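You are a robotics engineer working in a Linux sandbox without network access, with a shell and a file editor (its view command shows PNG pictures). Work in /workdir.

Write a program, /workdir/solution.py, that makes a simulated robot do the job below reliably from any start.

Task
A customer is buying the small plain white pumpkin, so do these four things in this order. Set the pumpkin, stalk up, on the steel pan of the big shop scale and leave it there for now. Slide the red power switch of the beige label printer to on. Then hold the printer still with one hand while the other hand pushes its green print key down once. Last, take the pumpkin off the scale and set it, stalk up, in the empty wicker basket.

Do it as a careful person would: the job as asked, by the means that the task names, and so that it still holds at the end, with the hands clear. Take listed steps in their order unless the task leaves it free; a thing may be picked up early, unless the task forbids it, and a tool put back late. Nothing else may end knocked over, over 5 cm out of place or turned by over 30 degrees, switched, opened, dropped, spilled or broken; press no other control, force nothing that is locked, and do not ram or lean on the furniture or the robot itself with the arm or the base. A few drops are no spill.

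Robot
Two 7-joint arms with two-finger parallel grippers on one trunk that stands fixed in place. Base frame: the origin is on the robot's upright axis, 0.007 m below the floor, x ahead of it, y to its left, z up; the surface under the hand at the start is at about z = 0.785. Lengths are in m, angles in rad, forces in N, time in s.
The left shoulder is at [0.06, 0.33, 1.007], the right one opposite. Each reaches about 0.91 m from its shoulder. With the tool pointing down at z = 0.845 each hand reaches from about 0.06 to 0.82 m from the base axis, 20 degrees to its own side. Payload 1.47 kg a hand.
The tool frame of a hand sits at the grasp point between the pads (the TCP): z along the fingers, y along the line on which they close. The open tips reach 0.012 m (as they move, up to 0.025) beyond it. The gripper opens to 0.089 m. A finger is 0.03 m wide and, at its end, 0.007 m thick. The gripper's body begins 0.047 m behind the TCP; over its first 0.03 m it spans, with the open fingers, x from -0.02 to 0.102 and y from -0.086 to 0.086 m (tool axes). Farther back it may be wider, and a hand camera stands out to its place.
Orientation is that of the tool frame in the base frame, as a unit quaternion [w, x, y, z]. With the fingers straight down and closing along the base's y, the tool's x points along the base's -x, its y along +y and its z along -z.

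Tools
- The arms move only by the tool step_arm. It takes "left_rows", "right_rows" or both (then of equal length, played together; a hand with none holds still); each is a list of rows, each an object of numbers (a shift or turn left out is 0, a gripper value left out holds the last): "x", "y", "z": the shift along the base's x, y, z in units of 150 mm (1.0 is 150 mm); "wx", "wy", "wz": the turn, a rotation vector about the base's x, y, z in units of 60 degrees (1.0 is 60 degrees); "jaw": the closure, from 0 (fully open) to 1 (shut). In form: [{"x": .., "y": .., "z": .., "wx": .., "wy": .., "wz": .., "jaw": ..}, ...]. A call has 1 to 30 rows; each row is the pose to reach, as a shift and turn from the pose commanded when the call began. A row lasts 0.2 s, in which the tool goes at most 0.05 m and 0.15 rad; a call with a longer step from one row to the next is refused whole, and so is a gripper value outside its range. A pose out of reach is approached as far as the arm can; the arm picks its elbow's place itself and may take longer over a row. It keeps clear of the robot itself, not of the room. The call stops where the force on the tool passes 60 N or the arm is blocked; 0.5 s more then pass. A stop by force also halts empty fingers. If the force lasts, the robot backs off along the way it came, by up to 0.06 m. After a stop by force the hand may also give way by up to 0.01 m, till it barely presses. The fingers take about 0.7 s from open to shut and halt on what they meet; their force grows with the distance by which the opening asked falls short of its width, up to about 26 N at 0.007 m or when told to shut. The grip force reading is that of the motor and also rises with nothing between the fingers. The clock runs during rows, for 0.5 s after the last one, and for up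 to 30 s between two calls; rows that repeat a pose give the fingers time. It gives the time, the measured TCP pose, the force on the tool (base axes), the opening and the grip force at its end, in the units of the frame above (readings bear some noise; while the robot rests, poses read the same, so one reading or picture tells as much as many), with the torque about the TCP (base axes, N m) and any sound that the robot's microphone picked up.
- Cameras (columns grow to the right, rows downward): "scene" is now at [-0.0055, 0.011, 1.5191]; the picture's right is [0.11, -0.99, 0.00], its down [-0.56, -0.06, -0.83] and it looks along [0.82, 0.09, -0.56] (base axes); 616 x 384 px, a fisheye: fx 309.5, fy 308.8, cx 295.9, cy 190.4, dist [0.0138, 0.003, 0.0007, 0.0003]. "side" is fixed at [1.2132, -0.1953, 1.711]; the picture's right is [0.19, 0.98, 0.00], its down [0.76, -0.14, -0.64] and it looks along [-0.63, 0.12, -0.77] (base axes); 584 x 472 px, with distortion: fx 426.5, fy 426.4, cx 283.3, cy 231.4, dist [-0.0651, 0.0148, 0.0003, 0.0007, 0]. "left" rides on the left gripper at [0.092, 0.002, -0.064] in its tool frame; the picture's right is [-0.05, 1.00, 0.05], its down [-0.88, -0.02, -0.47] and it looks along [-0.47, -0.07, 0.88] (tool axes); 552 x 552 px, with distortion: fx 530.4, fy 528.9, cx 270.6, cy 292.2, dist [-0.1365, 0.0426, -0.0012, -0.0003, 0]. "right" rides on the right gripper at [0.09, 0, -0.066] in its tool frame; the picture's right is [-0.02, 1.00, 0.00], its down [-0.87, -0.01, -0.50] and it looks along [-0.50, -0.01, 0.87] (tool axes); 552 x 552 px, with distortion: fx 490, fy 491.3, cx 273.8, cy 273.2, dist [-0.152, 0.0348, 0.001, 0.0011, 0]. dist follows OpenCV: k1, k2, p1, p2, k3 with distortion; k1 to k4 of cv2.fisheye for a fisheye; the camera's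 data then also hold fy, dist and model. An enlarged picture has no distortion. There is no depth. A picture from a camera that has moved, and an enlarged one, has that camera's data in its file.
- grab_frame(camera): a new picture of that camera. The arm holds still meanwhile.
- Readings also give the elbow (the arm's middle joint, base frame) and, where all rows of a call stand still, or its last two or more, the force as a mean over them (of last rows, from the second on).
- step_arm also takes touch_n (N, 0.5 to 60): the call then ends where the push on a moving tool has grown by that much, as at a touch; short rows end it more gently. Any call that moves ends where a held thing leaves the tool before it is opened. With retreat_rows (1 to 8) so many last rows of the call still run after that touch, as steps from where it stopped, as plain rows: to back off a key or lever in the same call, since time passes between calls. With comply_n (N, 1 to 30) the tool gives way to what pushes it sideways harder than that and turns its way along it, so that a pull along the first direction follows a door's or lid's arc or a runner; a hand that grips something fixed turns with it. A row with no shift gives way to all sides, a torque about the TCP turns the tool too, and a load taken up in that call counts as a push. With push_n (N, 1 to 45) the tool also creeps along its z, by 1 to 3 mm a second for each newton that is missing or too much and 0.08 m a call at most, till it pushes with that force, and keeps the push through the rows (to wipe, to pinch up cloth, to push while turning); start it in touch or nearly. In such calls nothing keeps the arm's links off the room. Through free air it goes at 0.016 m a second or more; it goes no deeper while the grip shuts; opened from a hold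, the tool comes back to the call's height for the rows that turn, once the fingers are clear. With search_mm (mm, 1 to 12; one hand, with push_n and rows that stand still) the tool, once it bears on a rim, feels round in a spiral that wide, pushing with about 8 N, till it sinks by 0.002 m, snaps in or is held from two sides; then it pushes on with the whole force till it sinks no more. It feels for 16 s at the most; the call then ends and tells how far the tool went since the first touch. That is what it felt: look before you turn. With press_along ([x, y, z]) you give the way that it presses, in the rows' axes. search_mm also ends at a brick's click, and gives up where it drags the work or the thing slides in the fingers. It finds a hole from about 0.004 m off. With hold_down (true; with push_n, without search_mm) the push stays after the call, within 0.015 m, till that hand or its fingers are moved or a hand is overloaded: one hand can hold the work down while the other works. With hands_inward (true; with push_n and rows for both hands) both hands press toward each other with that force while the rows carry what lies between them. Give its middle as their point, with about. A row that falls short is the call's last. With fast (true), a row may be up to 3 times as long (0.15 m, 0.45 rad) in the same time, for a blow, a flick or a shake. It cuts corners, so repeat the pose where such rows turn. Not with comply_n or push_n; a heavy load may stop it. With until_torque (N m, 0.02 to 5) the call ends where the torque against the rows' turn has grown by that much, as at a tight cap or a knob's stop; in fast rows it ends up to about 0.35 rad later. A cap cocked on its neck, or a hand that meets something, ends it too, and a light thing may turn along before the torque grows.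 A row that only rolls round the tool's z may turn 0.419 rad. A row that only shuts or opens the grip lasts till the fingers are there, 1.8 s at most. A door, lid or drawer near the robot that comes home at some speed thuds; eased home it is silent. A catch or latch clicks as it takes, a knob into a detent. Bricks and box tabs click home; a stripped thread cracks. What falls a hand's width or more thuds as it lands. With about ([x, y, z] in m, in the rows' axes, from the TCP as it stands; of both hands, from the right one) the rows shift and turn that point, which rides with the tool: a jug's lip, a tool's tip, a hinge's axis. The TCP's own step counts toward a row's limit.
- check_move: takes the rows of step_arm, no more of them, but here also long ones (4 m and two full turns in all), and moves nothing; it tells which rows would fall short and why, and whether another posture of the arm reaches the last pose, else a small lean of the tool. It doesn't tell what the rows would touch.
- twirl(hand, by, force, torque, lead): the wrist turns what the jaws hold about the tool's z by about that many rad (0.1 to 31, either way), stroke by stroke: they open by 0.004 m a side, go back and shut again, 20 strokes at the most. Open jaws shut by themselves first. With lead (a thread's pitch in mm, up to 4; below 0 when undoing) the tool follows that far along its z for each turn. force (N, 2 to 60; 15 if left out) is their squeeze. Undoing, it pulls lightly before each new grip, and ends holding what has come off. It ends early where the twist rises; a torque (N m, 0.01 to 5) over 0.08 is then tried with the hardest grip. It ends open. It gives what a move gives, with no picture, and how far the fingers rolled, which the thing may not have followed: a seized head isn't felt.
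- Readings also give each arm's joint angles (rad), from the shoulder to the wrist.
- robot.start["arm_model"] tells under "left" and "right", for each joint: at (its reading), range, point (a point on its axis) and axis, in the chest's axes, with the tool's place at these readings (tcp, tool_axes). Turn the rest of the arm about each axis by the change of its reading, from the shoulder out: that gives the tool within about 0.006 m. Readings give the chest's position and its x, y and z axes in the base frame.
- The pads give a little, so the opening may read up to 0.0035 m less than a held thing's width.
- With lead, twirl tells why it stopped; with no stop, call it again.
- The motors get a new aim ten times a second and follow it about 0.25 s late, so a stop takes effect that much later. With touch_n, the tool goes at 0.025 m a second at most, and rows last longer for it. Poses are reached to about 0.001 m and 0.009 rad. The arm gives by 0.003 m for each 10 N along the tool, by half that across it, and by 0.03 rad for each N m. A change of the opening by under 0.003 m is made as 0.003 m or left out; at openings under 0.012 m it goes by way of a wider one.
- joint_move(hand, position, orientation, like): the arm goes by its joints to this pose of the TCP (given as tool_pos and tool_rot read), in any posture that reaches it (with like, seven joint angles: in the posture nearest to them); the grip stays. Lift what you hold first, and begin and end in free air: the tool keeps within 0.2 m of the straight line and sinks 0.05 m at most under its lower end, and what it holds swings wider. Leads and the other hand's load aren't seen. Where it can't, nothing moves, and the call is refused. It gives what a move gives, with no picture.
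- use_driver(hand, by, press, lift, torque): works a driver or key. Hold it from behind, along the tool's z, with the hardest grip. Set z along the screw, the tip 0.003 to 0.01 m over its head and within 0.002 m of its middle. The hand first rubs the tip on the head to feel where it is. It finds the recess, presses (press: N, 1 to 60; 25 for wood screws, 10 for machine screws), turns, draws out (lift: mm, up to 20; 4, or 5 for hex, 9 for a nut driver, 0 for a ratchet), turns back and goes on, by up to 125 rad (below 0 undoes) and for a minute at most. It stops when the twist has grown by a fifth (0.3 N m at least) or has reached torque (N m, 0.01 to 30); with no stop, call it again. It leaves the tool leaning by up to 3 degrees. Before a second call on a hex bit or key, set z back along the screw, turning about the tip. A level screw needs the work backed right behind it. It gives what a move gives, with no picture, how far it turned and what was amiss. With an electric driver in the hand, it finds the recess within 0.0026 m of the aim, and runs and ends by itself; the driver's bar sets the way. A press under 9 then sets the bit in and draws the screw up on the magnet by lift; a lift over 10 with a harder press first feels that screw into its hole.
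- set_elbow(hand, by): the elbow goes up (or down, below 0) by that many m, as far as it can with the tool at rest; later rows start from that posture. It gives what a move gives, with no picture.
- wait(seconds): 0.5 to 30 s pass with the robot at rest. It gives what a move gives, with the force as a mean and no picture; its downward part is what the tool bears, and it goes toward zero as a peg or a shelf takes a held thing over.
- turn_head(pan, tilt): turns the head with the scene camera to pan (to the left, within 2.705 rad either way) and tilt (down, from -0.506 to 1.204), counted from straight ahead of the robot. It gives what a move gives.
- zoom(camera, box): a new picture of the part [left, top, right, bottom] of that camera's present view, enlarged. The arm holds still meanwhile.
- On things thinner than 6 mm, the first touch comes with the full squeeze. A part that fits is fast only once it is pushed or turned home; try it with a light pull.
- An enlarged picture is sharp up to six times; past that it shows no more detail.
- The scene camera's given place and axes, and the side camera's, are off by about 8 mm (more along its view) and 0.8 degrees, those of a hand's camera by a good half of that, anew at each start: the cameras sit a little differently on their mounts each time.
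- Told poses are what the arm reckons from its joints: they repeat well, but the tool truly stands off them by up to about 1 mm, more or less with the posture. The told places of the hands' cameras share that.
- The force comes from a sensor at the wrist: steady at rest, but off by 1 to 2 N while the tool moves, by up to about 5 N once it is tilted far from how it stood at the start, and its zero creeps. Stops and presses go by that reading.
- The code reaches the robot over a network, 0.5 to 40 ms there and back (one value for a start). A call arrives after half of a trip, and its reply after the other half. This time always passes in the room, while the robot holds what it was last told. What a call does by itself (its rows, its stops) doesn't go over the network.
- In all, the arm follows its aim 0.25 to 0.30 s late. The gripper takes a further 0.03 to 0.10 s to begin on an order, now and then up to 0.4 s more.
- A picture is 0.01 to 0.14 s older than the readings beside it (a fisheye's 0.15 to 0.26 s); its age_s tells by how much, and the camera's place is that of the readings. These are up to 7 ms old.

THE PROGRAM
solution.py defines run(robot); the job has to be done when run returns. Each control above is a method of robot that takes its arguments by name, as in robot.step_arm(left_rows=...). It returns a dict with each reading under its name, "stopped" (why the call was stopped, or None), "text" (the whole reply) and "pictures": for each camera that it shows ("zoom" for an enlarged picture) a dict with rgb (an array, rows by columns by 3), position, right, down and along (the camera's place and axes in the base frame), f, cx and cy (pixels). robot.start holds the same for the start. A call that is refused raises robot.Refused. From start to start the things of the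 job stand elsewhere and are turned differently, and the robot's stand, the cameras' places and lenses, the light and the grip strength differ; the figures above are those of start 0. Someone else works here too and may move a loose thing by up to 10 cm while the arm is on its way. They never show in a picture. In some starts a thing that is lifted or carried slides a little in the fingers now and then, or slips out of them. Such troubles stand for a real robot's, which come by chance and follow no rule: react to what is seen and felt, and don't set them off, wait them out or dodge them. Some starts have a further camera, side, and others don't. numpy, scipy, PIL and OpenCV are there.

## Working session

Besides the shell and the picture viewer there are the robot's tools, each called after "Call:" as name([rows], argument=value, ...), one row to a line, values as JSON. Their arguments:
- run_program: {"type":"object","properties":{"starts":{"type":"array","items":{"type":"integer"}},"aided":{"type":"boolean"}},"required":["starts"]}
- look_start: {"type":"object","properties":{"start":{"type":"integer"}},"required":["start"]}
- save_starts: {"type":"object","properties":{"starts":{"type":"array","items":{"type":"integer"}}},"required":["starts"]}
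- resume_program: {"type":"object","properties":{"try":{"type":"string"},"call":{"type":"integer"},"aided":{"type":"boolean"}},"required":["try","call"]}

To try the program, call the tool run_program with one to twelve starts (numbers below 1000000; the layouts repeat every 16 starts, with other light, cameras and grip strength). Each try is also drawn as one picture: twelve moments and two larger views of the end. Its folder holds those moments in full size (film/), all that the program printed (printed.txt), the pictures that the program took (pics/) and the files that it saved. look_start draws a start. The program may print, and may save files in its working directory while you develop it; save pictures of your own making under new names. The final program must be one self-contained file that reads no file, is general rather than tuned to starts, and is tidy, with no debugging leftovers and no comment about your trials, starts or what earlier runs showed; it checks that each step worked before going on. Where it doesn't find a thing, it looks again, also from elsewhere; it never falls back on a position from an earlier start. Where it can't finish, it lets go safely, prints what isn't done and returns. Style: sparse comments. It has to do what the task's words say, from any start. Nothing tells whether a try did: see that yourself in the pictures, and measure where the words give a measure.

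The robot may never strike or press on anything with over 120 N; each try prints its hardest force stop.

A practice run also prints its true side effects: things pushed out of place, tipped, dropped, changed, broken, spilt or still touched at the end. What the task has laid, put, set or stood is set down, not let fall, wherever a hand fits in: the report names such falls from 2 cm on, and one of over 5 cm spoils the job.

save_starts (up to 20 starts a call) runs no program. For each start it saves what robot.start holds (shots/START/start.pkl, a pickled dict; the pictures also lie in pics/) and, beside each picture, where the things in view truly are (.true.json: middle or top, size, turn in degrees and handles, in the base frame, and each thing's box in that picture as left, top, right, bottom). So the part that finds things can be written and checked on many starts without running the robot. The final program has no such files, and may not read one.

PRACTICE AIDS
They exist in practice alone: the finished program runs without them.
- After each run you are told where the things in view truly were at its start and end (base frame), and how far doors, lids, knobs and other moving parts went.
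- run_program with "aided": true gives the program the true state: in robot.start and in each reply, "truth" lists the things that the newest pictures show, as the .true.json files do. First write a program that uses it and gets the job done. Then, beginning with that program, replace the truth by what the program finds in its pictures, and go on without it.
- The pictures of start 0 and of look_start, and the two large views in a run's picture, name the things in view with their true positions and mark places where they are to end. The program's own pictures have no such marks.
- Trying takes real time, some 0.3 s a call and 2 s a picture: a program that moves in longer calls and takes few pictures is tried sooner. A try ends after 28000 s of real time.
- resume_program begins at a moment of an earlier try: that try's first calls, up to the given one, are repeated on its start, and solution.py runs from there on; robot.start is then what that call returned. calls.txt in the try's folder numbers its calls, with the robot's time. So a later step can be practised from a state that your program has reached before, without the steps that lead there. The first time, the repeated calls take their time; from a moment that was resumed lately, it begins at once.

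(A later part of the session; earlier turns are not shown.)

Call:
run_program(starts=[53,654752,269441,779410,377539,835412,725589,883990,777431,685304,557385,32010])

```text
start 53: the program did not end by itself; ended at 183 s after 114 calls; force stops 0; side effects: none; picture: runs/034_start53/film.png
truly, at the start (base frame, m): white pumpkin middle [0.57, -0.172, 0.748], turned 150.0 degrees; shop scale pan top [0.845, -0.082, 0.817], turned -85.0 degrees; power switch of the label printer middle [0.403, -0.035, 0.798], slid to -0.0 (shut 0.0, open 0.015); label printer middle [0.351, -0.062, 0.754], turned 163.0 degrees; print key middle [0.336, -0.014, 0.797], slid to -0.0 (shut 0.0, open 0.004); basket top [0.338, 0.381, 0.727], turned -90.0 degrees; lid of the label printer middle [0.336, -0.109, 0.794], turned to -0.0 degrees (shut 0.0, open 105.0); rubber stamp middle [0.528, 0.29, 0.756], turned -61.0 degrees; wicker basket middle [0.338, 0.381, 0.775], turned -90.0 degrees; ink pad middle [0.536, 0.152, 0.726], turned -85.0 degrees; lid of the ink pad middle [0.603, 0.158, 0.721], turned to 180.0 degrees (shut 0.0, open 180.0); order card middle [0.577, 0.015, 0.719], turned -96.0 degrees; sponge middle [0.649, 0.349, 0.734]
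truly, at the end (base frame, m): white pumpkin middle [0.807, -0.119, 0.847], turned 121.0 degrees; shop scale pan top [0.845, -0.082, 0.817], turned -85.0 degrees; power switch of the label printer middle [0.403, -0.035, 0.798], slid to -0.0 (shut 0.0, open 0.015); label printer middle [0.351, -0.062, 0.754], turned 163.0 degrees; print key middle [0.336, -0.014, 0.797], slid to -0.0 (shut 0.0, open 0.004); basket top [0.338, 0.381, 0.727], turned -90.0 degrees; wicker basket middle [0.338, 0.381, 0.775], turned -90.0 degrees; ink pad middle [0.536, 0.152, 0.726], turned -85.0 degrees; rubber stamp middle [0.528, 0.29, 0.756], turned -61.0 degrees; lid of the label printer middle [0.336, -0.109, 0.794], turned to -0.0 degrees (shut 0.0, open 105.0); lid of the ink pad middle [0.603, 0.158, 0.721], turned to 180.0 degrees (shut 0.0, open 180.0); order card middle [0.577, 0.015, 0.719], turned -96.0 degrees; sponge middle [0.649, 0.349, 0.734]
truly, parts that move: power switch of the label printer slides from 0 (shut) to 15 (open) mm: -0 at the start, -0 to -0 on the way, -0 at the end; print key slides from 0 (shut) to 4 (open) mm: -0 at the start, -0 to -0 on the way, -0 at the end; lid of the label printer turns from 0 (shut) to 105 (open) degrees: -0 at the start, -0 to -0 on the way, -0 at the end; lid of the ink pad turns from 0 (shut) to 180 (open) degrees: 180 at the start, 180 to 180 on the way, 180 at the end; shop scale tare button slides from 0 (shut) to 2 (open) mm: -0 at the start, -0 to -0 on the way, -0 at the end

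start 654752: the program ran to its end; ended at 525 s after 331 calls; force stops 0; side effects: none; picture: runs/034_start654752/film.png
truly, at the start (base frame, m): white pumpkin middle [0.413, -0.33, 0.818], turned -29.0 degrees; shop scale pan top [0.831, -0.178, 0.893], turned -90.0 degrees; power switch of the label printer middle [0.428, -0.141, 0.872], slid to 0.0 (shut 0.0, open 0.016); label printer middle [0.38, -0.098, 0.824], turned 93.0 degrees; print key middle [0.423, -0.065, 0.871], slid to -0.0 (shut 0.0, open 0.004); basket top [0.335, 0.287, 0.794], turned 90.0 degrees; lid of the label printer middle [0.326, -0.101, 0.867], turned to -0.0 degrees (shut 0.0, open 105.0); wicker basket middle [0.335, 0.287, 0.847], turned 90.0 degrees; ink pad middle [0.574, 0.108, 0.793], turned -132.0 degrees; rubber stamp middle [0.563, 0.227, 0.825], turned -35.0 degrees; order card middle [0.548, -0.047, 0.786], turned -101.0 degrees; lid of the ink pad middle [0.629, 0.059, 0.787], turned to 180.0 degrees (shut 0.0, open 180.0); shop scale tare button middle [0.664, -0.24, 0.851], slid to -0.0 (shut 0.0, open 0.002)
truly, at the end (base frame, m): white pumpkin middle [0.311, 0.29, 0.826], turned -24.0 degrees; shop scale pan top [0.831, -0.178, 0.893], turned -90.0 degrees; power switch of the label printer middle [0.427, -0.124, 0.872], slid to 0.0164 (shut 0.0, open 0.016); label printer middle [0.38, -0.098, 0.824], turned 94.0 degrees; print key middle [0.423, -0.064, 0.871], slid to -0.0 (shut 0.0, open 0.004); basket top [0.335, 0.287, 0.794], turned 90.0 degrees; acorn squash middle [0.396, -0.552, 0.837], turned -54.0 degrees; lid middle [0.605, 0.661, 0.894], turned -90.0 degrees
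truly, parts that move: power switch of the label printer slides from 0 (shut) to 16 (open) mm: 0 at the start, 0 to 16.4 on the way, 16.4 at the end; print key slides from 0 (shut) to 4 (open) mm: -0 at the start, -0 to 4.1 on the way, -0 at the end; lid of the label printer turns from 0 (shut) to 105 (open) degrees: -0 at the start, -0 to -0 on the way, -0 at the end; lid of the ink pad turns from 0 (shut) to 180 (open) degrees: 180 at the start, 180 to 180 on the way, 180 at the end; shop scale tare button slides from 0 (shut) to 2 (open) mm: -0 at the start, -0 to -0 on the way, -0 at the end
Done.

start 269441: the program did not end by itself; ended at 84 s after 64 calls; force stops 0; side effects: none; picture: runs/034_start269441/film.png
truly, at the start (base frame, m): white pumpkin middle [0.515, -0.358, 0.741], turned -121.0 degrees; shop scale pan top [0.84, -0.03, 0.81], turned -84.0 degrees; power switch of the label printer middle [0.432, 0.083, 0.791], slid to -0.0 (shut 0.0, open 0.015); label printer middle [0.375, 0.1, 0.747], turned 119.0 degrees; print key middle [0.398, 0.145, 0.79], slid to -0.0 (shut 0.0, open 0.004); basket top [0.334, 0.401, 0.719], turned -84.0 degrees; lid of the label printer middle [0.332, 0.076, 0.787], turned to -0.0 degrees (shut 0.0, open 105.0); wicker basket middle [0.334, 0.401, 0.768], turned -84.0 degrees; rubber stamp middle [0.51, 0.363, 0.748], turned -56.0 degrees; ink pad middle [0.572, 0.242, 0.718], turned -79.0 degrees; shop scale tare button middle [0.693, -0.102, 0.772], slid to -0.0 (shut 0.0, open 0.002); order card middle [0.571, 0.065, 0.712], turned -95.0 degrees; lid of the ink pad middle [0.639, 0.255, 0.713], turned to 180.0 degrees (shut 0.0, open 180.0)
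truly, at the end (base frame, m): white pumpkin middle [0.515, -0.358, 0.741], turned -121.0 degrees; shop scale pan top [0.84, -0.03, 0.81], turned -84.0 degrees; power switch of the label printer middle [0.432, 0.083, 0.791], slid to -0.0 (shut 0.0, open 0.015); label printer middle [0.375, 0.1, 0.747], turned 119.0 degrees; print key middle [0.398, 0.145, 0.79], slid to -0.0 (shut 0.0, open 0.004); basket top [0.334, 0.401, 0.719], turned -84.0 degrees; flask cup middle [0.589, -0.533, 0.929], turned 104.0 degrees; lid middle [0.584, 0.715, 0.811], turned -31.0 degrees; vacuum flask middle [0.589, -0.533, 0.83], turned 104.0 degrees
truly, parts that move: power switch of the label printer slides from 0 (shut) to 15 (open) mm: -0 at the start, -0 to -0 on the way, -0 at the end; print key slides from 0 (shut) to 4 (open) mm: -0 at the start, -0 to -0 on the way, -0 at the end; lid of the label printer turns from 0 (shut) to 105 (open) degrees: -0 at the start, -0 to -0 on the way, -0 at the end; shop scale tare button slides from 0 (shut) to 2 (open) mm: -0 at the start, -0 to -0 on the way, -0 at the end; lid of the ink pad turns from 0 (shut) to 180 (open) degrees: 180 at the start, 180 to 180 on the way, 180 at the end

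start 779410: the program ran to its end; ended at 471 s after 276 calls; force stops 0; side effects: none; picture: runs/034_start779410/film.png
truly, at the start (base frame, m): white pumpkin middle [0.458, -0.196, 0.754], turned 92.0 degrees; shop scale pan top [0.777, -0.153, 0.825], turned -89.0 degrees; power switch of the label printer middle [0.235, -0.104, 0.805], slid to 0.0 (shut 0.0, open 0.015); label printer middle [0.275, -0.15, 0.76], turned -94.0 degrees; print key middle [0.23, -0.176, 0.804], slid to -0.0 (shut 0.0, open 0.004); basket top [0.287, 0.234, 0.731], turned -92.0 degrees; lid of the label printer middle [0.325, -0.153, 0.801], turned to -0.0 degrees (shut 0.0, open 105.0); ink pad middle [0.495, 0.12, 0.73], turned -101.0 degrees; order card middle [0.51, -0.032, 0.724], turned -100.0 degrees; wicker basket middle [0.287, 0.234, 0.781], turned -92.0 degrees; rubber stamp middle [0.458, 0.245, 0.761], turned -87.0 degrees; lid of the ink pad middle [0.564, 0.106, 0.725], turned to 180.0 degrees (shut 0.0, open 180.0); full label roll middle [0.661, 0.095, 0.752], turned -101.0 degrees; shop scale tare button middle [0.62, -0.214, 0.785], slid to -0.0 (shut 0.0, open 0.002)
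truly, at the end (base frame, m): white pumpkin middle [0.281, 0.229, 0.762], turned 154.0 degrees; shop scale pan top [0.777, -0.153, 0.825], turned -89.0 degrees; power switch of the label printer middle [0.234, -0.119, 0.805], slid to 0.0154 (shut 0.0, open 0.015); label printer middle [0.275, -0.15, 0.76], turned -94.0 degrees; print key middle [0.23, -0.176, 0.804], slid to -0.0 (shut 0.0, open 0.004); basket top [0.287, 0.234, 0.731], turned -92.0 degrees; lid middle [0.558, 0.634, 0.826], turned -89.0 degrees; seed tub middle [0.558, 0.634, 0.775], turned -89.0 degrees
truly, parts that move: power switch of the label printer slides from 0 (shut) to 15 (open) mm: 0 at the start, 0 to 15.4 on the way, 15.4 at the end; print key slides from 0 (shut) to 4 (open) mm: -0 at the start, -0 to 3.9 on the way, -0 at the end; lid of the label printer turns from 0 (shut) to 105 (open) degrees: -0 at the start, -0 to -0 on the way, -0 at the end; lid of the ink pad turns from 0 (shut) to 180 (open) degrees: 180 at the start, 180 to 180 on the way, 180 at the end; shop scale tare button slides from 0 (shut) to 2 (open) mm: -0 at the start, -0 to -0 on the way, -0 at the end
Done.

start 377539: the program ran to its end; ended at 472 s after 267 calls; force stops 0; side effects: none; picture: runs/034_start377539/film.png
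truly, at the start (base frame, m): white pumpkin middle [0.333, -0.283, 0.744], turned -2.0 degrees; shop scale pan top [0.789, -0.222, 0.813], turned -92.0 degrees; power switch of the label printer middle [0.286, -0.118, 0.794], slid to -0.0 (shut 0.0, open 0.015); label printer middle [0.329, -0.16, 0.749], turned -89.0 degrees; print key middle [0.288, -0.189, 0.793], slid to -0.0 (shut 0.0, open 0.004); basket top [0.351, 0.297, 0.721], turned 88.0 degrees; lid of the label printer middle [0.379, -0.159, 0.79], turned to -0.0 degrees (shut 0.0, open 105.0); ink pad middle [0.526, 0.044, 0.721], turned -135.0 degrees; shop scale tare button middle [0.632, -0.273, 0.775], slid to -0.0 (shut 0.0, open 0.002); rubber stamp middle [0.538, 0.16, 0.751], turned -79.0 degrees; lid of the ink pad middle [0.574, -0.005, 0.716], turned to 179.9 degrees (shut 0.0, open 180.0); order card middle [0.533, -0.09, 0.714], turned -103.0 degrees; full label roll middle [0.662, 0.034, 0.742], turned -110.0 degrees; striped squash middle [0.644, -0.478, 0.75], turned -105.0 degrees; price ticket middle [0.665, -0.383, 0.714], turned -12.0 degrees; sponge middle [0.623, 0.202, 0.729]
truly, at the end (base frame, m): white pumpkin middle [0.352, 0.295, 0.751], turned -136.0 degrees; shop scale pan top [0.789, -0.222, 0.813], turned -92.0 degrees; power switch of the label printer middle [0.287, -0.135, 0.794], slid to 0.0152 (shut 0.0, open 0.015); label printer middle [0.33, -0.161, 0.749], turned -88.0 degrees; print key middle [0.289, -0.191, 0.793], slid to -0.0 (shut 0.0, open 0.004); basket top [0.351, 0.297, 0.721], turned 88.0 degrees; lid middle [0.561, 0.597, 0.815], turned -95.0 degrees
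truly, parts that move: power switch of the label printer slides from 0 (shut) to 15 (open) mm: -0 at the start, -0 to 15.2 on the way, 15.2 at the end; print key slides from 0 (shut) to 4 (open) mm: -0 at the start, -0 to 3.8 on the way, -0 at the end; lid of the label printer turns from 0 (shut) to 105 (open) degrees: -0 at the start, -0 to -0 on the way, -0 at the end; shop scale tare button slides from 0 (shut) to 2 (open) mm: -0 at the start, -0 to -0 on the way, -0 at the end; lid of the ink pad turns from 0 (shut) to 180 (open) degrees: 179.9 at the start, 179.9 to 179.9 on the way, 179.9 at the end
Done.

start 835412: the program ran to its end; ended at 397 s after 241 calls; force stops 0; side effects: none; picture: runs/034_start835412/film.png
truly, at the start (base frame, m): white pumpkin middle [0.439, -0.296, 0.741], turned -26.0 degrees; shop scale pan top [0.795, -0.1, 0.809], turned -94.0 degrees; power switch of the label printer middle [0.332, 0.096, 0.79], slid to 0.0 (shut 0.0, open 0.015); label printer middle [0.375, 0.057, 0.746], turned -87.0 degrees; print key middle [0.335, 0.027, 0.789], slid to -0.0 (shut 0.0, open 0.004); basket top [0.396, 0.387, 0.719], turned -94.0 degrees; flask cup middle [0.685, 0.256, 0.926], turned -140.0 degrees; lid of the label printer middle [0.423, 0.059, 0.786], turned to -0.0 degrees (shut 0.0, open 105.0); wicker basket middle [0.396, 0.387, 0.767], turned -94.0 degrees; rubber stamp middle [0.567, 0.281, 0.748], turned -13.0 degrees; vacuum flask middle [0.685, 0.256, 0.829], turned -140.0 degrees; ink pad middle [0.561, 0.156, 0.718], turned -102.0 degrees; lid of the ink pad middle [0.627, 0.141, 0.713], turned to 180.0 degrees (shut 0.0, open 180.0); order card middle [0.549, 0.037, 0.712], turned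 -105.0 degrees; shop scale tare button middle [0.64, -0.145, 0.771], slid to -0.0 (shut 0.0, open 0.002); sponge middle [0.647, 0.386, 0.727]
truly, at the end (base frame, m): white pumpkin middle [0.394, 0.362, 0.748], turned -25.0 degrees; shop scale pan top [0.795, -0.1, 0.809], turned -94.0 degrees; power switch of the label printer middle [0.331, 0.075, 0.79], slid to 0.0148 (shut 0.0, open 0.015); label printer middle [0.374, 0.052, 0.746], turned -85.0 degrees; print key middle [0.336, 0.021, 0.789], slid to -0.0 (shut 0.0, open 0.004); basket top [0.396, 0.387, 0.719], turned -94.0 degrees; funnel middle [0.407, -0.488, 0.769], turned 66.0 degrees
truly, parts that move: power switch of the label printer slides from 0 (shut) to 15 (open) mm: 0 at the start, 0 to 14.8 on the way, 14.8 at the end; print key slides from 0 (shut) to 4 (open) mm: -0 at the start, -0 to 3.7 on the way, -0 at the end; lid of the label printer turns from 0 (shut) to 105 (open) degrees: -0 at the start, -0 to -0 on the way, -0 at the end; lid of the ink pad turns from 0 (shut) to 180 (open) degrees: 180 at the start, 180 to 180 on the way, 180 at the end; shop scale tare button slides from 0 (shut) to 2 (open) mm: -0 at the start, -0 to -0 on the way, -0 at the end
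Done.

start 725589: the program ran to its end; ended at 499 s after 299 calls; force stops 0; side effects: none; picture: runs/034_start725589/film.png
truly, at the start (base frame, m): white pumpkin middle [0.57, -0.172, 0.748], turned 150.0 degrees; shop scale pan top [0.845, -0.082, 0.817], turned -85.0 degrees; power switch of the label printer middle [0.403, -0.035, 0.798], slid to -0.0 (shut 0.0, open 0.015); label printer middle [0.351, -0.062, 0.754], turned 163.0 degrees; print key middle [0.336, -0.014, 0.797], slid to -0.0 (shut 0.0, open 0.004); basket top [0.338, 0.381, 0.727], turned -90.0 degrees; lid of the label printer middle [0.336, -0.109, 0.794], turned to -0.0 degrees (shut 0.0, open 105.0); wicker basket middle [0.338, 0.381, 0.775], turned -90.0 degrees; rubber stamp middle [0.528, 0.29, 0.756], turned -61.0 degrees; ink pad middle [0.536, 0.152, 0.726], turned -85.0 degrees
truly, at the end (base frame, m): white pumpkin middle [0.338, 0.375, 0.756], turned -125.0 degrees; shop scale pan top [0.845, -0.082, 0.817], turned -85.0 degrees; power switch of the label printer middle [0.388, -0.029, 0.798], slid to 0.015 (shut 0.0, open 0.015); label printer middle [0.35, -0.061, 0.754], turned 164.0 degrees; print key middle [0.335, -0.013, 0.797], slid to -0.0 (shut 0.0, open 0.004); basket top [0.338, 0.381, 0.727], turned -90.0 degrees; lid middle [0.577, 0.689, 0.819], turned -78.0 degrees
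truly, parts that move: power switch of the label printer slides from 0 (shut) to 15 (open) mm: -0 at the start, -0 to 15 on the way, 15 at the end; print key slides from 0 (shut) to 4 (open) mm: -0 at the start, -0 to 3.7 on the way, -0 at the end; lid of the label printer turns from 0 (shut) to 105 (open) degrees: -0 at the start, -0 to -0 on the way, -0 at the end; shop scale tare button slides from 0 (shut) to 2 (open) mm: -0 at the start, -0 to -0 on the way, -0 at the end; lid of the ink pad turns from 0 (shut) to 180 (open) degrees: 180 at the start, 180 to 180 on the way, 180 at the end
Done.

start 883990: the program ran to its end; ended at 394 s after 243 calls; force stops 0; side effects: none; picture: runs/034_start883990/film.png
truly, at the start (base frame, m): white pumpkin middle [0.276, -0.325, 0.815], turned -92.0 degrees; shop scale pan top [0.87, -0.114, 0.891], turned -96.0 degrees; power switch of the label printer middle [0.401, 0.128, 0.869], slid to 0.0 (shut 0.0, open 0.016); label printer middle [0.426, 0.068, 0.821], turned -112.0 degrees; print key middle [0.373, 0.057, 0.868], slid to -0.0 (shut 0.0, open 0.004); basket top [0.417, 0.455, 0.791], turned -92.0 degrees; lid of the label printer middle [0.476, 0.049, 0.865], turned to -0.0 degrees (shut 0.0, open 105.0); wicker basket middle [0.417, 0.455, 0.845], turned -92.0 degrees; rubber stamp middle [0.612, 0.327, 0.823], turned -64.0 degrees
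truly, at the end (base frame, m): white pumpkin middle [0.412, 0.422, 0.823], turned -151.0 degrees; shop scale pan top [0.87, -0.114, 0.891], turned -96.0 degrees; power switch of the label printer middle [0.395, 0.113, 0.869], slid to 0.0164 (shut 0.0, open 0.016); label printer middle [0.426, 0.068, 0.821], turned -112.0 degrees; print key middle [0.373, 0.057, 0.868], slid to -0.0 (shut 0.0, open 0.004); basket top [0.417, 0.455, 0.791], turned -92.0 degrees; wicker basket middle [0.417, 0.455, 0.845], turned -92.0 degrees
truly, parts that move: power switch of the label printer slides from 0 (shut) to 16 (open) mm: 0 at the start, 0 to 16.4 on the way, 16.4 at the end; print key slides from 0 (shut) to 4 (open) mm: -0 at the start, -0 to 4.1 on the way, -0 at the end; lid of the label printer turns from 0 (shut) to 105 (open) degrees: -0 at the start, -0 to -0 on the way, -0 at the end; shop scale tare button slides from 0 (shut) to 2 (open) mm: -0 at the start, -0 to -0 on the way, -0 at the end; lid of the ink pad turns from 0 (shut) to 180 (open) degrees: 180 at the start, 180 to 180 on the way, 180 at the end
Done.

start 777431: the program ran to its end; ended at 471 s after 292 calls; force stops 0; side effects: none; picture: runs/034_start777431/film.png
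truly, at the start (base frame, m): white pumpkin middle [0.395, -0.332, 0.812], turned -131.0 degrees; shop scale pan top [0.827, 0.018, 0.887], turned -90.0 degrees; power switch of the label printer middle [0.298, -0.034, 0.866], slid to 0.0 (shut 0.0, open 0.016); label printer middle [0.322, -0.094, 0.818], turned -113.0 degrees; print key middle [0.268, -0.104, 0.865], slid to -0.0 (shut 0.0, open 0.004); basket top [0.332, 0.392, 0.788], turned -87.0 degrees; lid of the label printer middle [0.371, -0.115, 0.861], turned to -0.0 degrees (shut 0.0, open 105.0); flask cup middle [0.515, -0.466, 1.017], turned 174.0 degrees; vacuum flask middle [0.515, -0.466, 0.909], turned 174.0 degrees; lid middle [0.287, -0.528, 0.888], turned -80.0 degrees; order card middle [0.545, 0.15, 0.78], turned -101.0 degrees
truly, at the end (base frame, m): white pumpkin middle [0.307, 0.39, 0.82], turned -17.0 degrees; shop scale pan top [0.827, 0.018, 0.887], turned -90.0 degrees; power switch of the label printer middle [0.292, -0.049, 0.866], slid to 0.0164 (shut 0.0, open 0.016); label printer middle [0.322, -0.095, 0.818], turned -113.0 degrees; print key middle [0.268, -0.105, 0.865], slid to -0.0 (shut 0.0, open 0.004); basket top [0.332, 0.392, 0.788], turned -87.0 degrees; flask cup middle [0.515, -0.466, 1.017], turned 174.0 degrees; lid middle [0.287, -0.528, 0.888], turned -80.0 degrees; seed tub middle [0.287, -0.528, 0.834], turned -80.0 degrees; vacuum flask middle [0.515, -0.466, 0.909], turned 174.0 degrees
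truly, parts that move: power switch of the label printer slides from 0 (shut) to 16 (open) mm: 0 at the start, 0 to 16.4 on the way, 16.4 at the end; print key slides from 0 (shut) to 4 (open) mm: -0 at the start, -0 to 4.1 on the way, -0 at the end; lid of the label printer turns from 0 (shut) to 105 (open) degrees: -0 at the start, -0 to -0 on the way, -0 at the end; shop scale tare button slides from 0 (shut) to 2 (open) mm: -0 at the start, -0 to -0 on the way, -0 at the end; lid of the ink pad turns from 0 (shut) to 180 (open) degrees: 180 at the start, 180 to 180 on the way, 180 at the end
Done.

start 685304: the program ran to its end; ended at 417 s after 257 calls; force stops 0; side effects: none; picture: runs/034_start685304/film.png
truly, at the start (base frame, m): white pumpkin middle [0.325, -0.16, 0.755], turned -4.0 degrees; shop scale pan top [0.825, -0.07, 0.825], turned -84.0 degrees; power switch of the label printer middle [0.363, -0.007, 0.805], slid to 0.0 (shut 0.0, open 0.015); label printer middle [0.319, 0.035, 0.761], turned 91.0 degrees; print key middle [0.361, 0.065, 0.804], slid to -0.0 (shut 0.0, open 0.004); basket top [0.329, 0.312, 0.733], turned 96.0 degrees; lid of the label printer middle [0.269, 0.034, 0.801], turned to -0.0 degrees (shut 0.0, open 105.0); wicker basket middle [0.329, 0.312, 0.782], turned 96.0 degrees; rubber stamp middle [0.521, 0.267, 0.762], turned -26.0 degrees; ink pad middle [0.542, 0.162, 0.732], turned -86.0 degrees; sponge middle [0.546, 0.357, 0.741]; lid of the ink pad middle [0.611, 0.167, 0.727], turned to 180.0 degrees (shut 0.0, open 180.0); order card middle [0.552, 0.026, 0.725], turned -95.0 degrees; onion squash middle [0.517, -0.369, 0.787], turned -41.0 degrees; shop scale tare button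 middle [0.676, -0.143, 0.786], slid to -0.0 (shut 0.0, open 0.002)
truly, at the end (base frame, m): white pumpkin middle [0.331, 0.314, 0.763], turned -32.0 degrees; shop scale pan top [0.825, -0.07, 0.825], turned -84.0 degrees; power switch of the label printer middle [0.363, 0.011, 0.805], slid to 0.0152 (shut 0.0, open 0.015); label printer middle [0.32, 0.037, 0.761], turned 92.0 degrees; print key middle [0.361, 0.067, 0.804], slid to -0.0 (shut 0.0, open 0.004); basket top [0.329, 0.312, 0.733], turned 96.0 degrees; lid middle [0.581, 0.715, 0.826], turned -82.0 degrees
truly, parts that move: power switch of the label printer slides from 0 (shut) to 15 (open) mm: 0 at the start, 0 to 15.2 on the way, 15.2 at the end; print key slides from 0 (shut) to 4 (open) mm: -0 at the start, -0 to 3.8 on the way, -0 at the end; lid of the label printer turns from 0 (shut) to 105 (open) degrees: -0 at the start, -0 to -0 on the way, -0 at the end; lid of the ink pad turns from 0 (shut) to 180 (open) degrees: 180 at the start, 180 to 180 on the way, 180 at the end; shop scale tare button slides from 0 (shut) to 2 (open) mm: -0 at the start, -0 to -0 on the way, -0 at the end
Done.

start 557385: the program ran to its end; ended at 535 s after 312 calls; force stops 0; side effects: none; picture: runs/034_start557385/film.png
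truly, at the start (base frame, m): white pumpkin middle [0.408, -0.143, 0.84], turned -166.0 degrees; shop scale pan top [0.834, -0.017, 0.918], turned -93.0 degrees; power switch of the label printer middle [0.269, 0.068, 0.896], slid to 0.0 (shut 0.0, open 0.017); label printer middle [0.284, 0.133, 0.846], turned 32.0 degrees; print key middle [0.336, 0.11, 0.895], slid to -0.0 (shut 0.0, open 0.004); basket top [0.37, 0.529, 0.815], turned -93.0 degrees; lid of the label printer middle [0.255, 0.18, 0.891], turned to -0.0 degrees (shut 0.0, open 105.0); shop scale tare button middle [0.658, -0.071, 0.875], slid to -0.0 (shut 0.0, open 0.002); order card middle [0.551, 0.135, 0.807], turned -104.0 degrees; wicker basket middle [0.37, 0.529, 0.87], turned -93.0 degrees; rubber stamp middle [0.544, 0.42, 0.848], turned -61.0 degrees
truly, at the end (base frame, m): white pumpkin middle [0.34, 0.499, 0.848], turned 102.0 degrees; shop scale pan top [0.834, -0.017, 0.918], turned -93.0 degrees; power switch of the label printer middle [0.289, 0.078, 0.896], slid to 0.0169 (shut 0.0, open 0.017); label printer middle [0.289, 0.134, 0.846], turned 33.0 degrees; print key middle [0.341, 0.112, 0.895], slid to -0.0 (shut 0.0, open 0.004); basket top [0.37, 0.529, 0.815], turned -93.0 degrees; wicker basket middle [0.37, 0.529, 0.87], turned -93.0 degrees
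truly, parts that move: power switch of the label printer slides from 0 (shut) to 17 (open) mm: 0 at the start, 0 to 16.9 on the way, 16.9 at the end; print key slides from 0 (shut) to 4 (open) mm: -0 at the start, -0 to 4.2 on the way, -0 at the end; lid of the label printer turns from 0 (shut) to 105 (open) degrees: -0 at the start, -0 to -0 on the way, -0 at the end; shop scale tare button slides from 0 (shut) to 2 (open) mm: -0 at the start, -0 to -0 on the way, -0 at the end; lid of the ink pad turns from 0 (shut) to 180 (open) degrees: 180 at the start, 180 to 180 on the way, 180 at the end
Done.

start 32010: the program ran to its end; ended at 448 s after 272 calls; force stops 0; side effects: none; picture: runs/034_start32010/film.png
truly, at the start (base frame, m): white pumpkin middle [0.485, -0.305, 0.728], turned -55.0 degrees; shop scale pan top [0.831, -0.132, 0.796], turned -86.0 degrees; power switch of the label printer middle [0.359, -0.1, 0.777], slid to 0.0 (shut 0.0, open 0.015); label printer middle [0.41, -0.129, 0.733], turned -75.0 degrees; print key middle [0.377, -0.167, 0.776], slid to -0.0 (shut 0.0, open 0.004); basket top [0.369, 0.297, 0.706], turned -86.0 degrees; lid of the label printer middle [0.457, -0.117, 0.773], turned to -0.0 degrees (shut 0.0, open 105.0)
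truly, at the end (base frame, m): white pumpkin middle [0.368, 0.299, 0.735], turned -40.0 degrees; shop scale pan top [0.831, -0.132, 0.796], turned -86.0 degrees; power switch of the label printer middle [0.362, -0.119, 0.777], slid to 0.0149 (shut 0.0, open 0.015); label printer middle [0.409, -0.133, 0.734], turned -73.0 degrees; print key middle [0.378, -0.171, 0.776], slid to -0.0 (shut 0.0, open 0.004); basket top [0.369, 0.298, 0.706], turned -86.0 degrees; onion squash middle [0.39, 0.616, 0.759], turned 114.0 degrees; lid middle [0.561, 0.625, 0.797], turned -52.0 degrees
truly, parts that move: power switch of the label printer slides from 0 (shut) to 15 (open) mm: 0 at the start, 0 to 14.9 on the way, 14.9 at the end; print key slides from 0 (shut) to 4 (open) mm: -0 at the start, -0 to 3.7 on the way, -0 at the end; lid of the label printer turns from 0 (shut) to 105 (open) degrees: -0 at the start, -0 to -0 on the way, -0 at the end; shop scale tare button slides from 0 (shut) to 2 (open) mm: -0 at the start, -0 to -0 on the way, -0 at the end; lid of the ink pad turns from 0 (shut) to 180 (open) degrees: 180 at the start, 180 to 180 on the way, 180 at the end
Done.
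```

```bash
cd /workdir; for s in 53 269441; do ls -la runs/034_start$s; cat runs/034_start$s/printed.txt; tail -3 runs/034_start$s/calls.txt | cut -c1-200; tail -3 runs/034_start$s/trace.txt | cut -c1-160; done; free -m; df -h /workdir /tmp | cat; cat /sys/fs/cgroup/memory.max /sys/fs/cgroup/memory.peak /sys/fs/cgroup/memory.events 2>/dev/null; dmesg 2>/dev/null | tail -5
```

```text
total 1988
drwxr-xr-x   4 agent agent    4096 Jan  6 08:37 .
drwxr-xr-x 106 agent agent    4096 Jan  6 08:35 ..
-rw-r--r--   1 agent agent    2195 Jan  1  1970 calls.txt
drwxr-xr-x   2 agent agent    4096 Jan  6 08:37 film
-rw-r--r--   1 agent agent 1865413 Jan  1  1970 film.png
drwxr-xr-x   2 agent agent    4096 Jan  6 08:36 pics
-rw-r--r--   1 agent agent       0 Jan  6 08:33 printed.txt
-rw-r--r--   1 agent agent   57140 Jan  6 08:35 sky.png
-rw-r--r--   1 agent agent   78480 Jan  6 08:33 solution.py
-rw-r--r--   1 agent agent    7041 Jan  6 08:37 trace.txt
112 176.0 s step_arm
113 177.5 s step_arm
114 182.6 s step_arm
 174.5 r follow_route<park 1  p [ 0.3207 -0.6794  1.1378] F [0.7 0.5 0.2] w 0.089 oF [ 0.  0. -0.] j3 -0.4  
 176.0 l jaw<work_printer 2  p [0.3203 0.6796 1.1372] F [ 0.   0.3 -0.3] w 0.0 oF [1. 0. 0.] j3 -0.0  
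 177.5 r jaw<work_printer 2  p [ 0.3206 -0.6794  1.1378] F [0.6 0.6 0.1] w 0.0 oF [ 0.  0. -0.] j3 -0.4  
total 1992
drwxr-xr-x   4 agent agent    4096 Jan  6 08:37 .
drwxr-xr-x 106 agent agent    4096 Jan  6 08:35 ..
-rw-r--r--   1 agent agent    1186 Jan  1  1970 calls.txt
drwxr-xr-x   2 agent agent    4096 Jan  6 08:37 film
-rw-r--r--   1 agent agent 1929488 Jan  1  1970 film.png
drwxr-xr-x   2 agent agent    4096 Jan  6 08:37 pics
-rw-r--r--   1 agent agent       0 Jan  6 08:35 printed.txt
-rw-r--r--   1 agent agent   78480 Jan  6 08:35 solution.py
-rw-r--r--   1 agent agent    1888 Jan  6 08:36 trace.txt
62 81.6 s wait
63 81.6 s grab_frame
64 84.2 s joint_move
  46.4 l look_around 6  p [0.3445 0.2762 1.4136] F [-0.1  0.  -0.6] w 0.0887 oF [ 0. -0.  0.] j3 -0.1  
  50.0 l look_around 6  p [0.5006 0.1466 1.3614] F [-0.7 -0.1 -0.2] w 0.0887 oF [ 0. -0. -0.] j3 0.0  
  53.7 l look_around 6  p [0.3408 0.1157 1.3883] F [-0.6  0.   0.1] w 0.0887 oF [-0. -1.  0.] j3 -0.1  
               total        used        free      shared  buff/cache   available
Mem:            3983         342        3533          13         332        3640
Swap:              0           0           0
Filesystem      Size  Used Avail Use% Mounted on
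/dev/vda        252G  8.3G   73G  11% /
/dev/vda        252G  8.3G   73G  11% /
```

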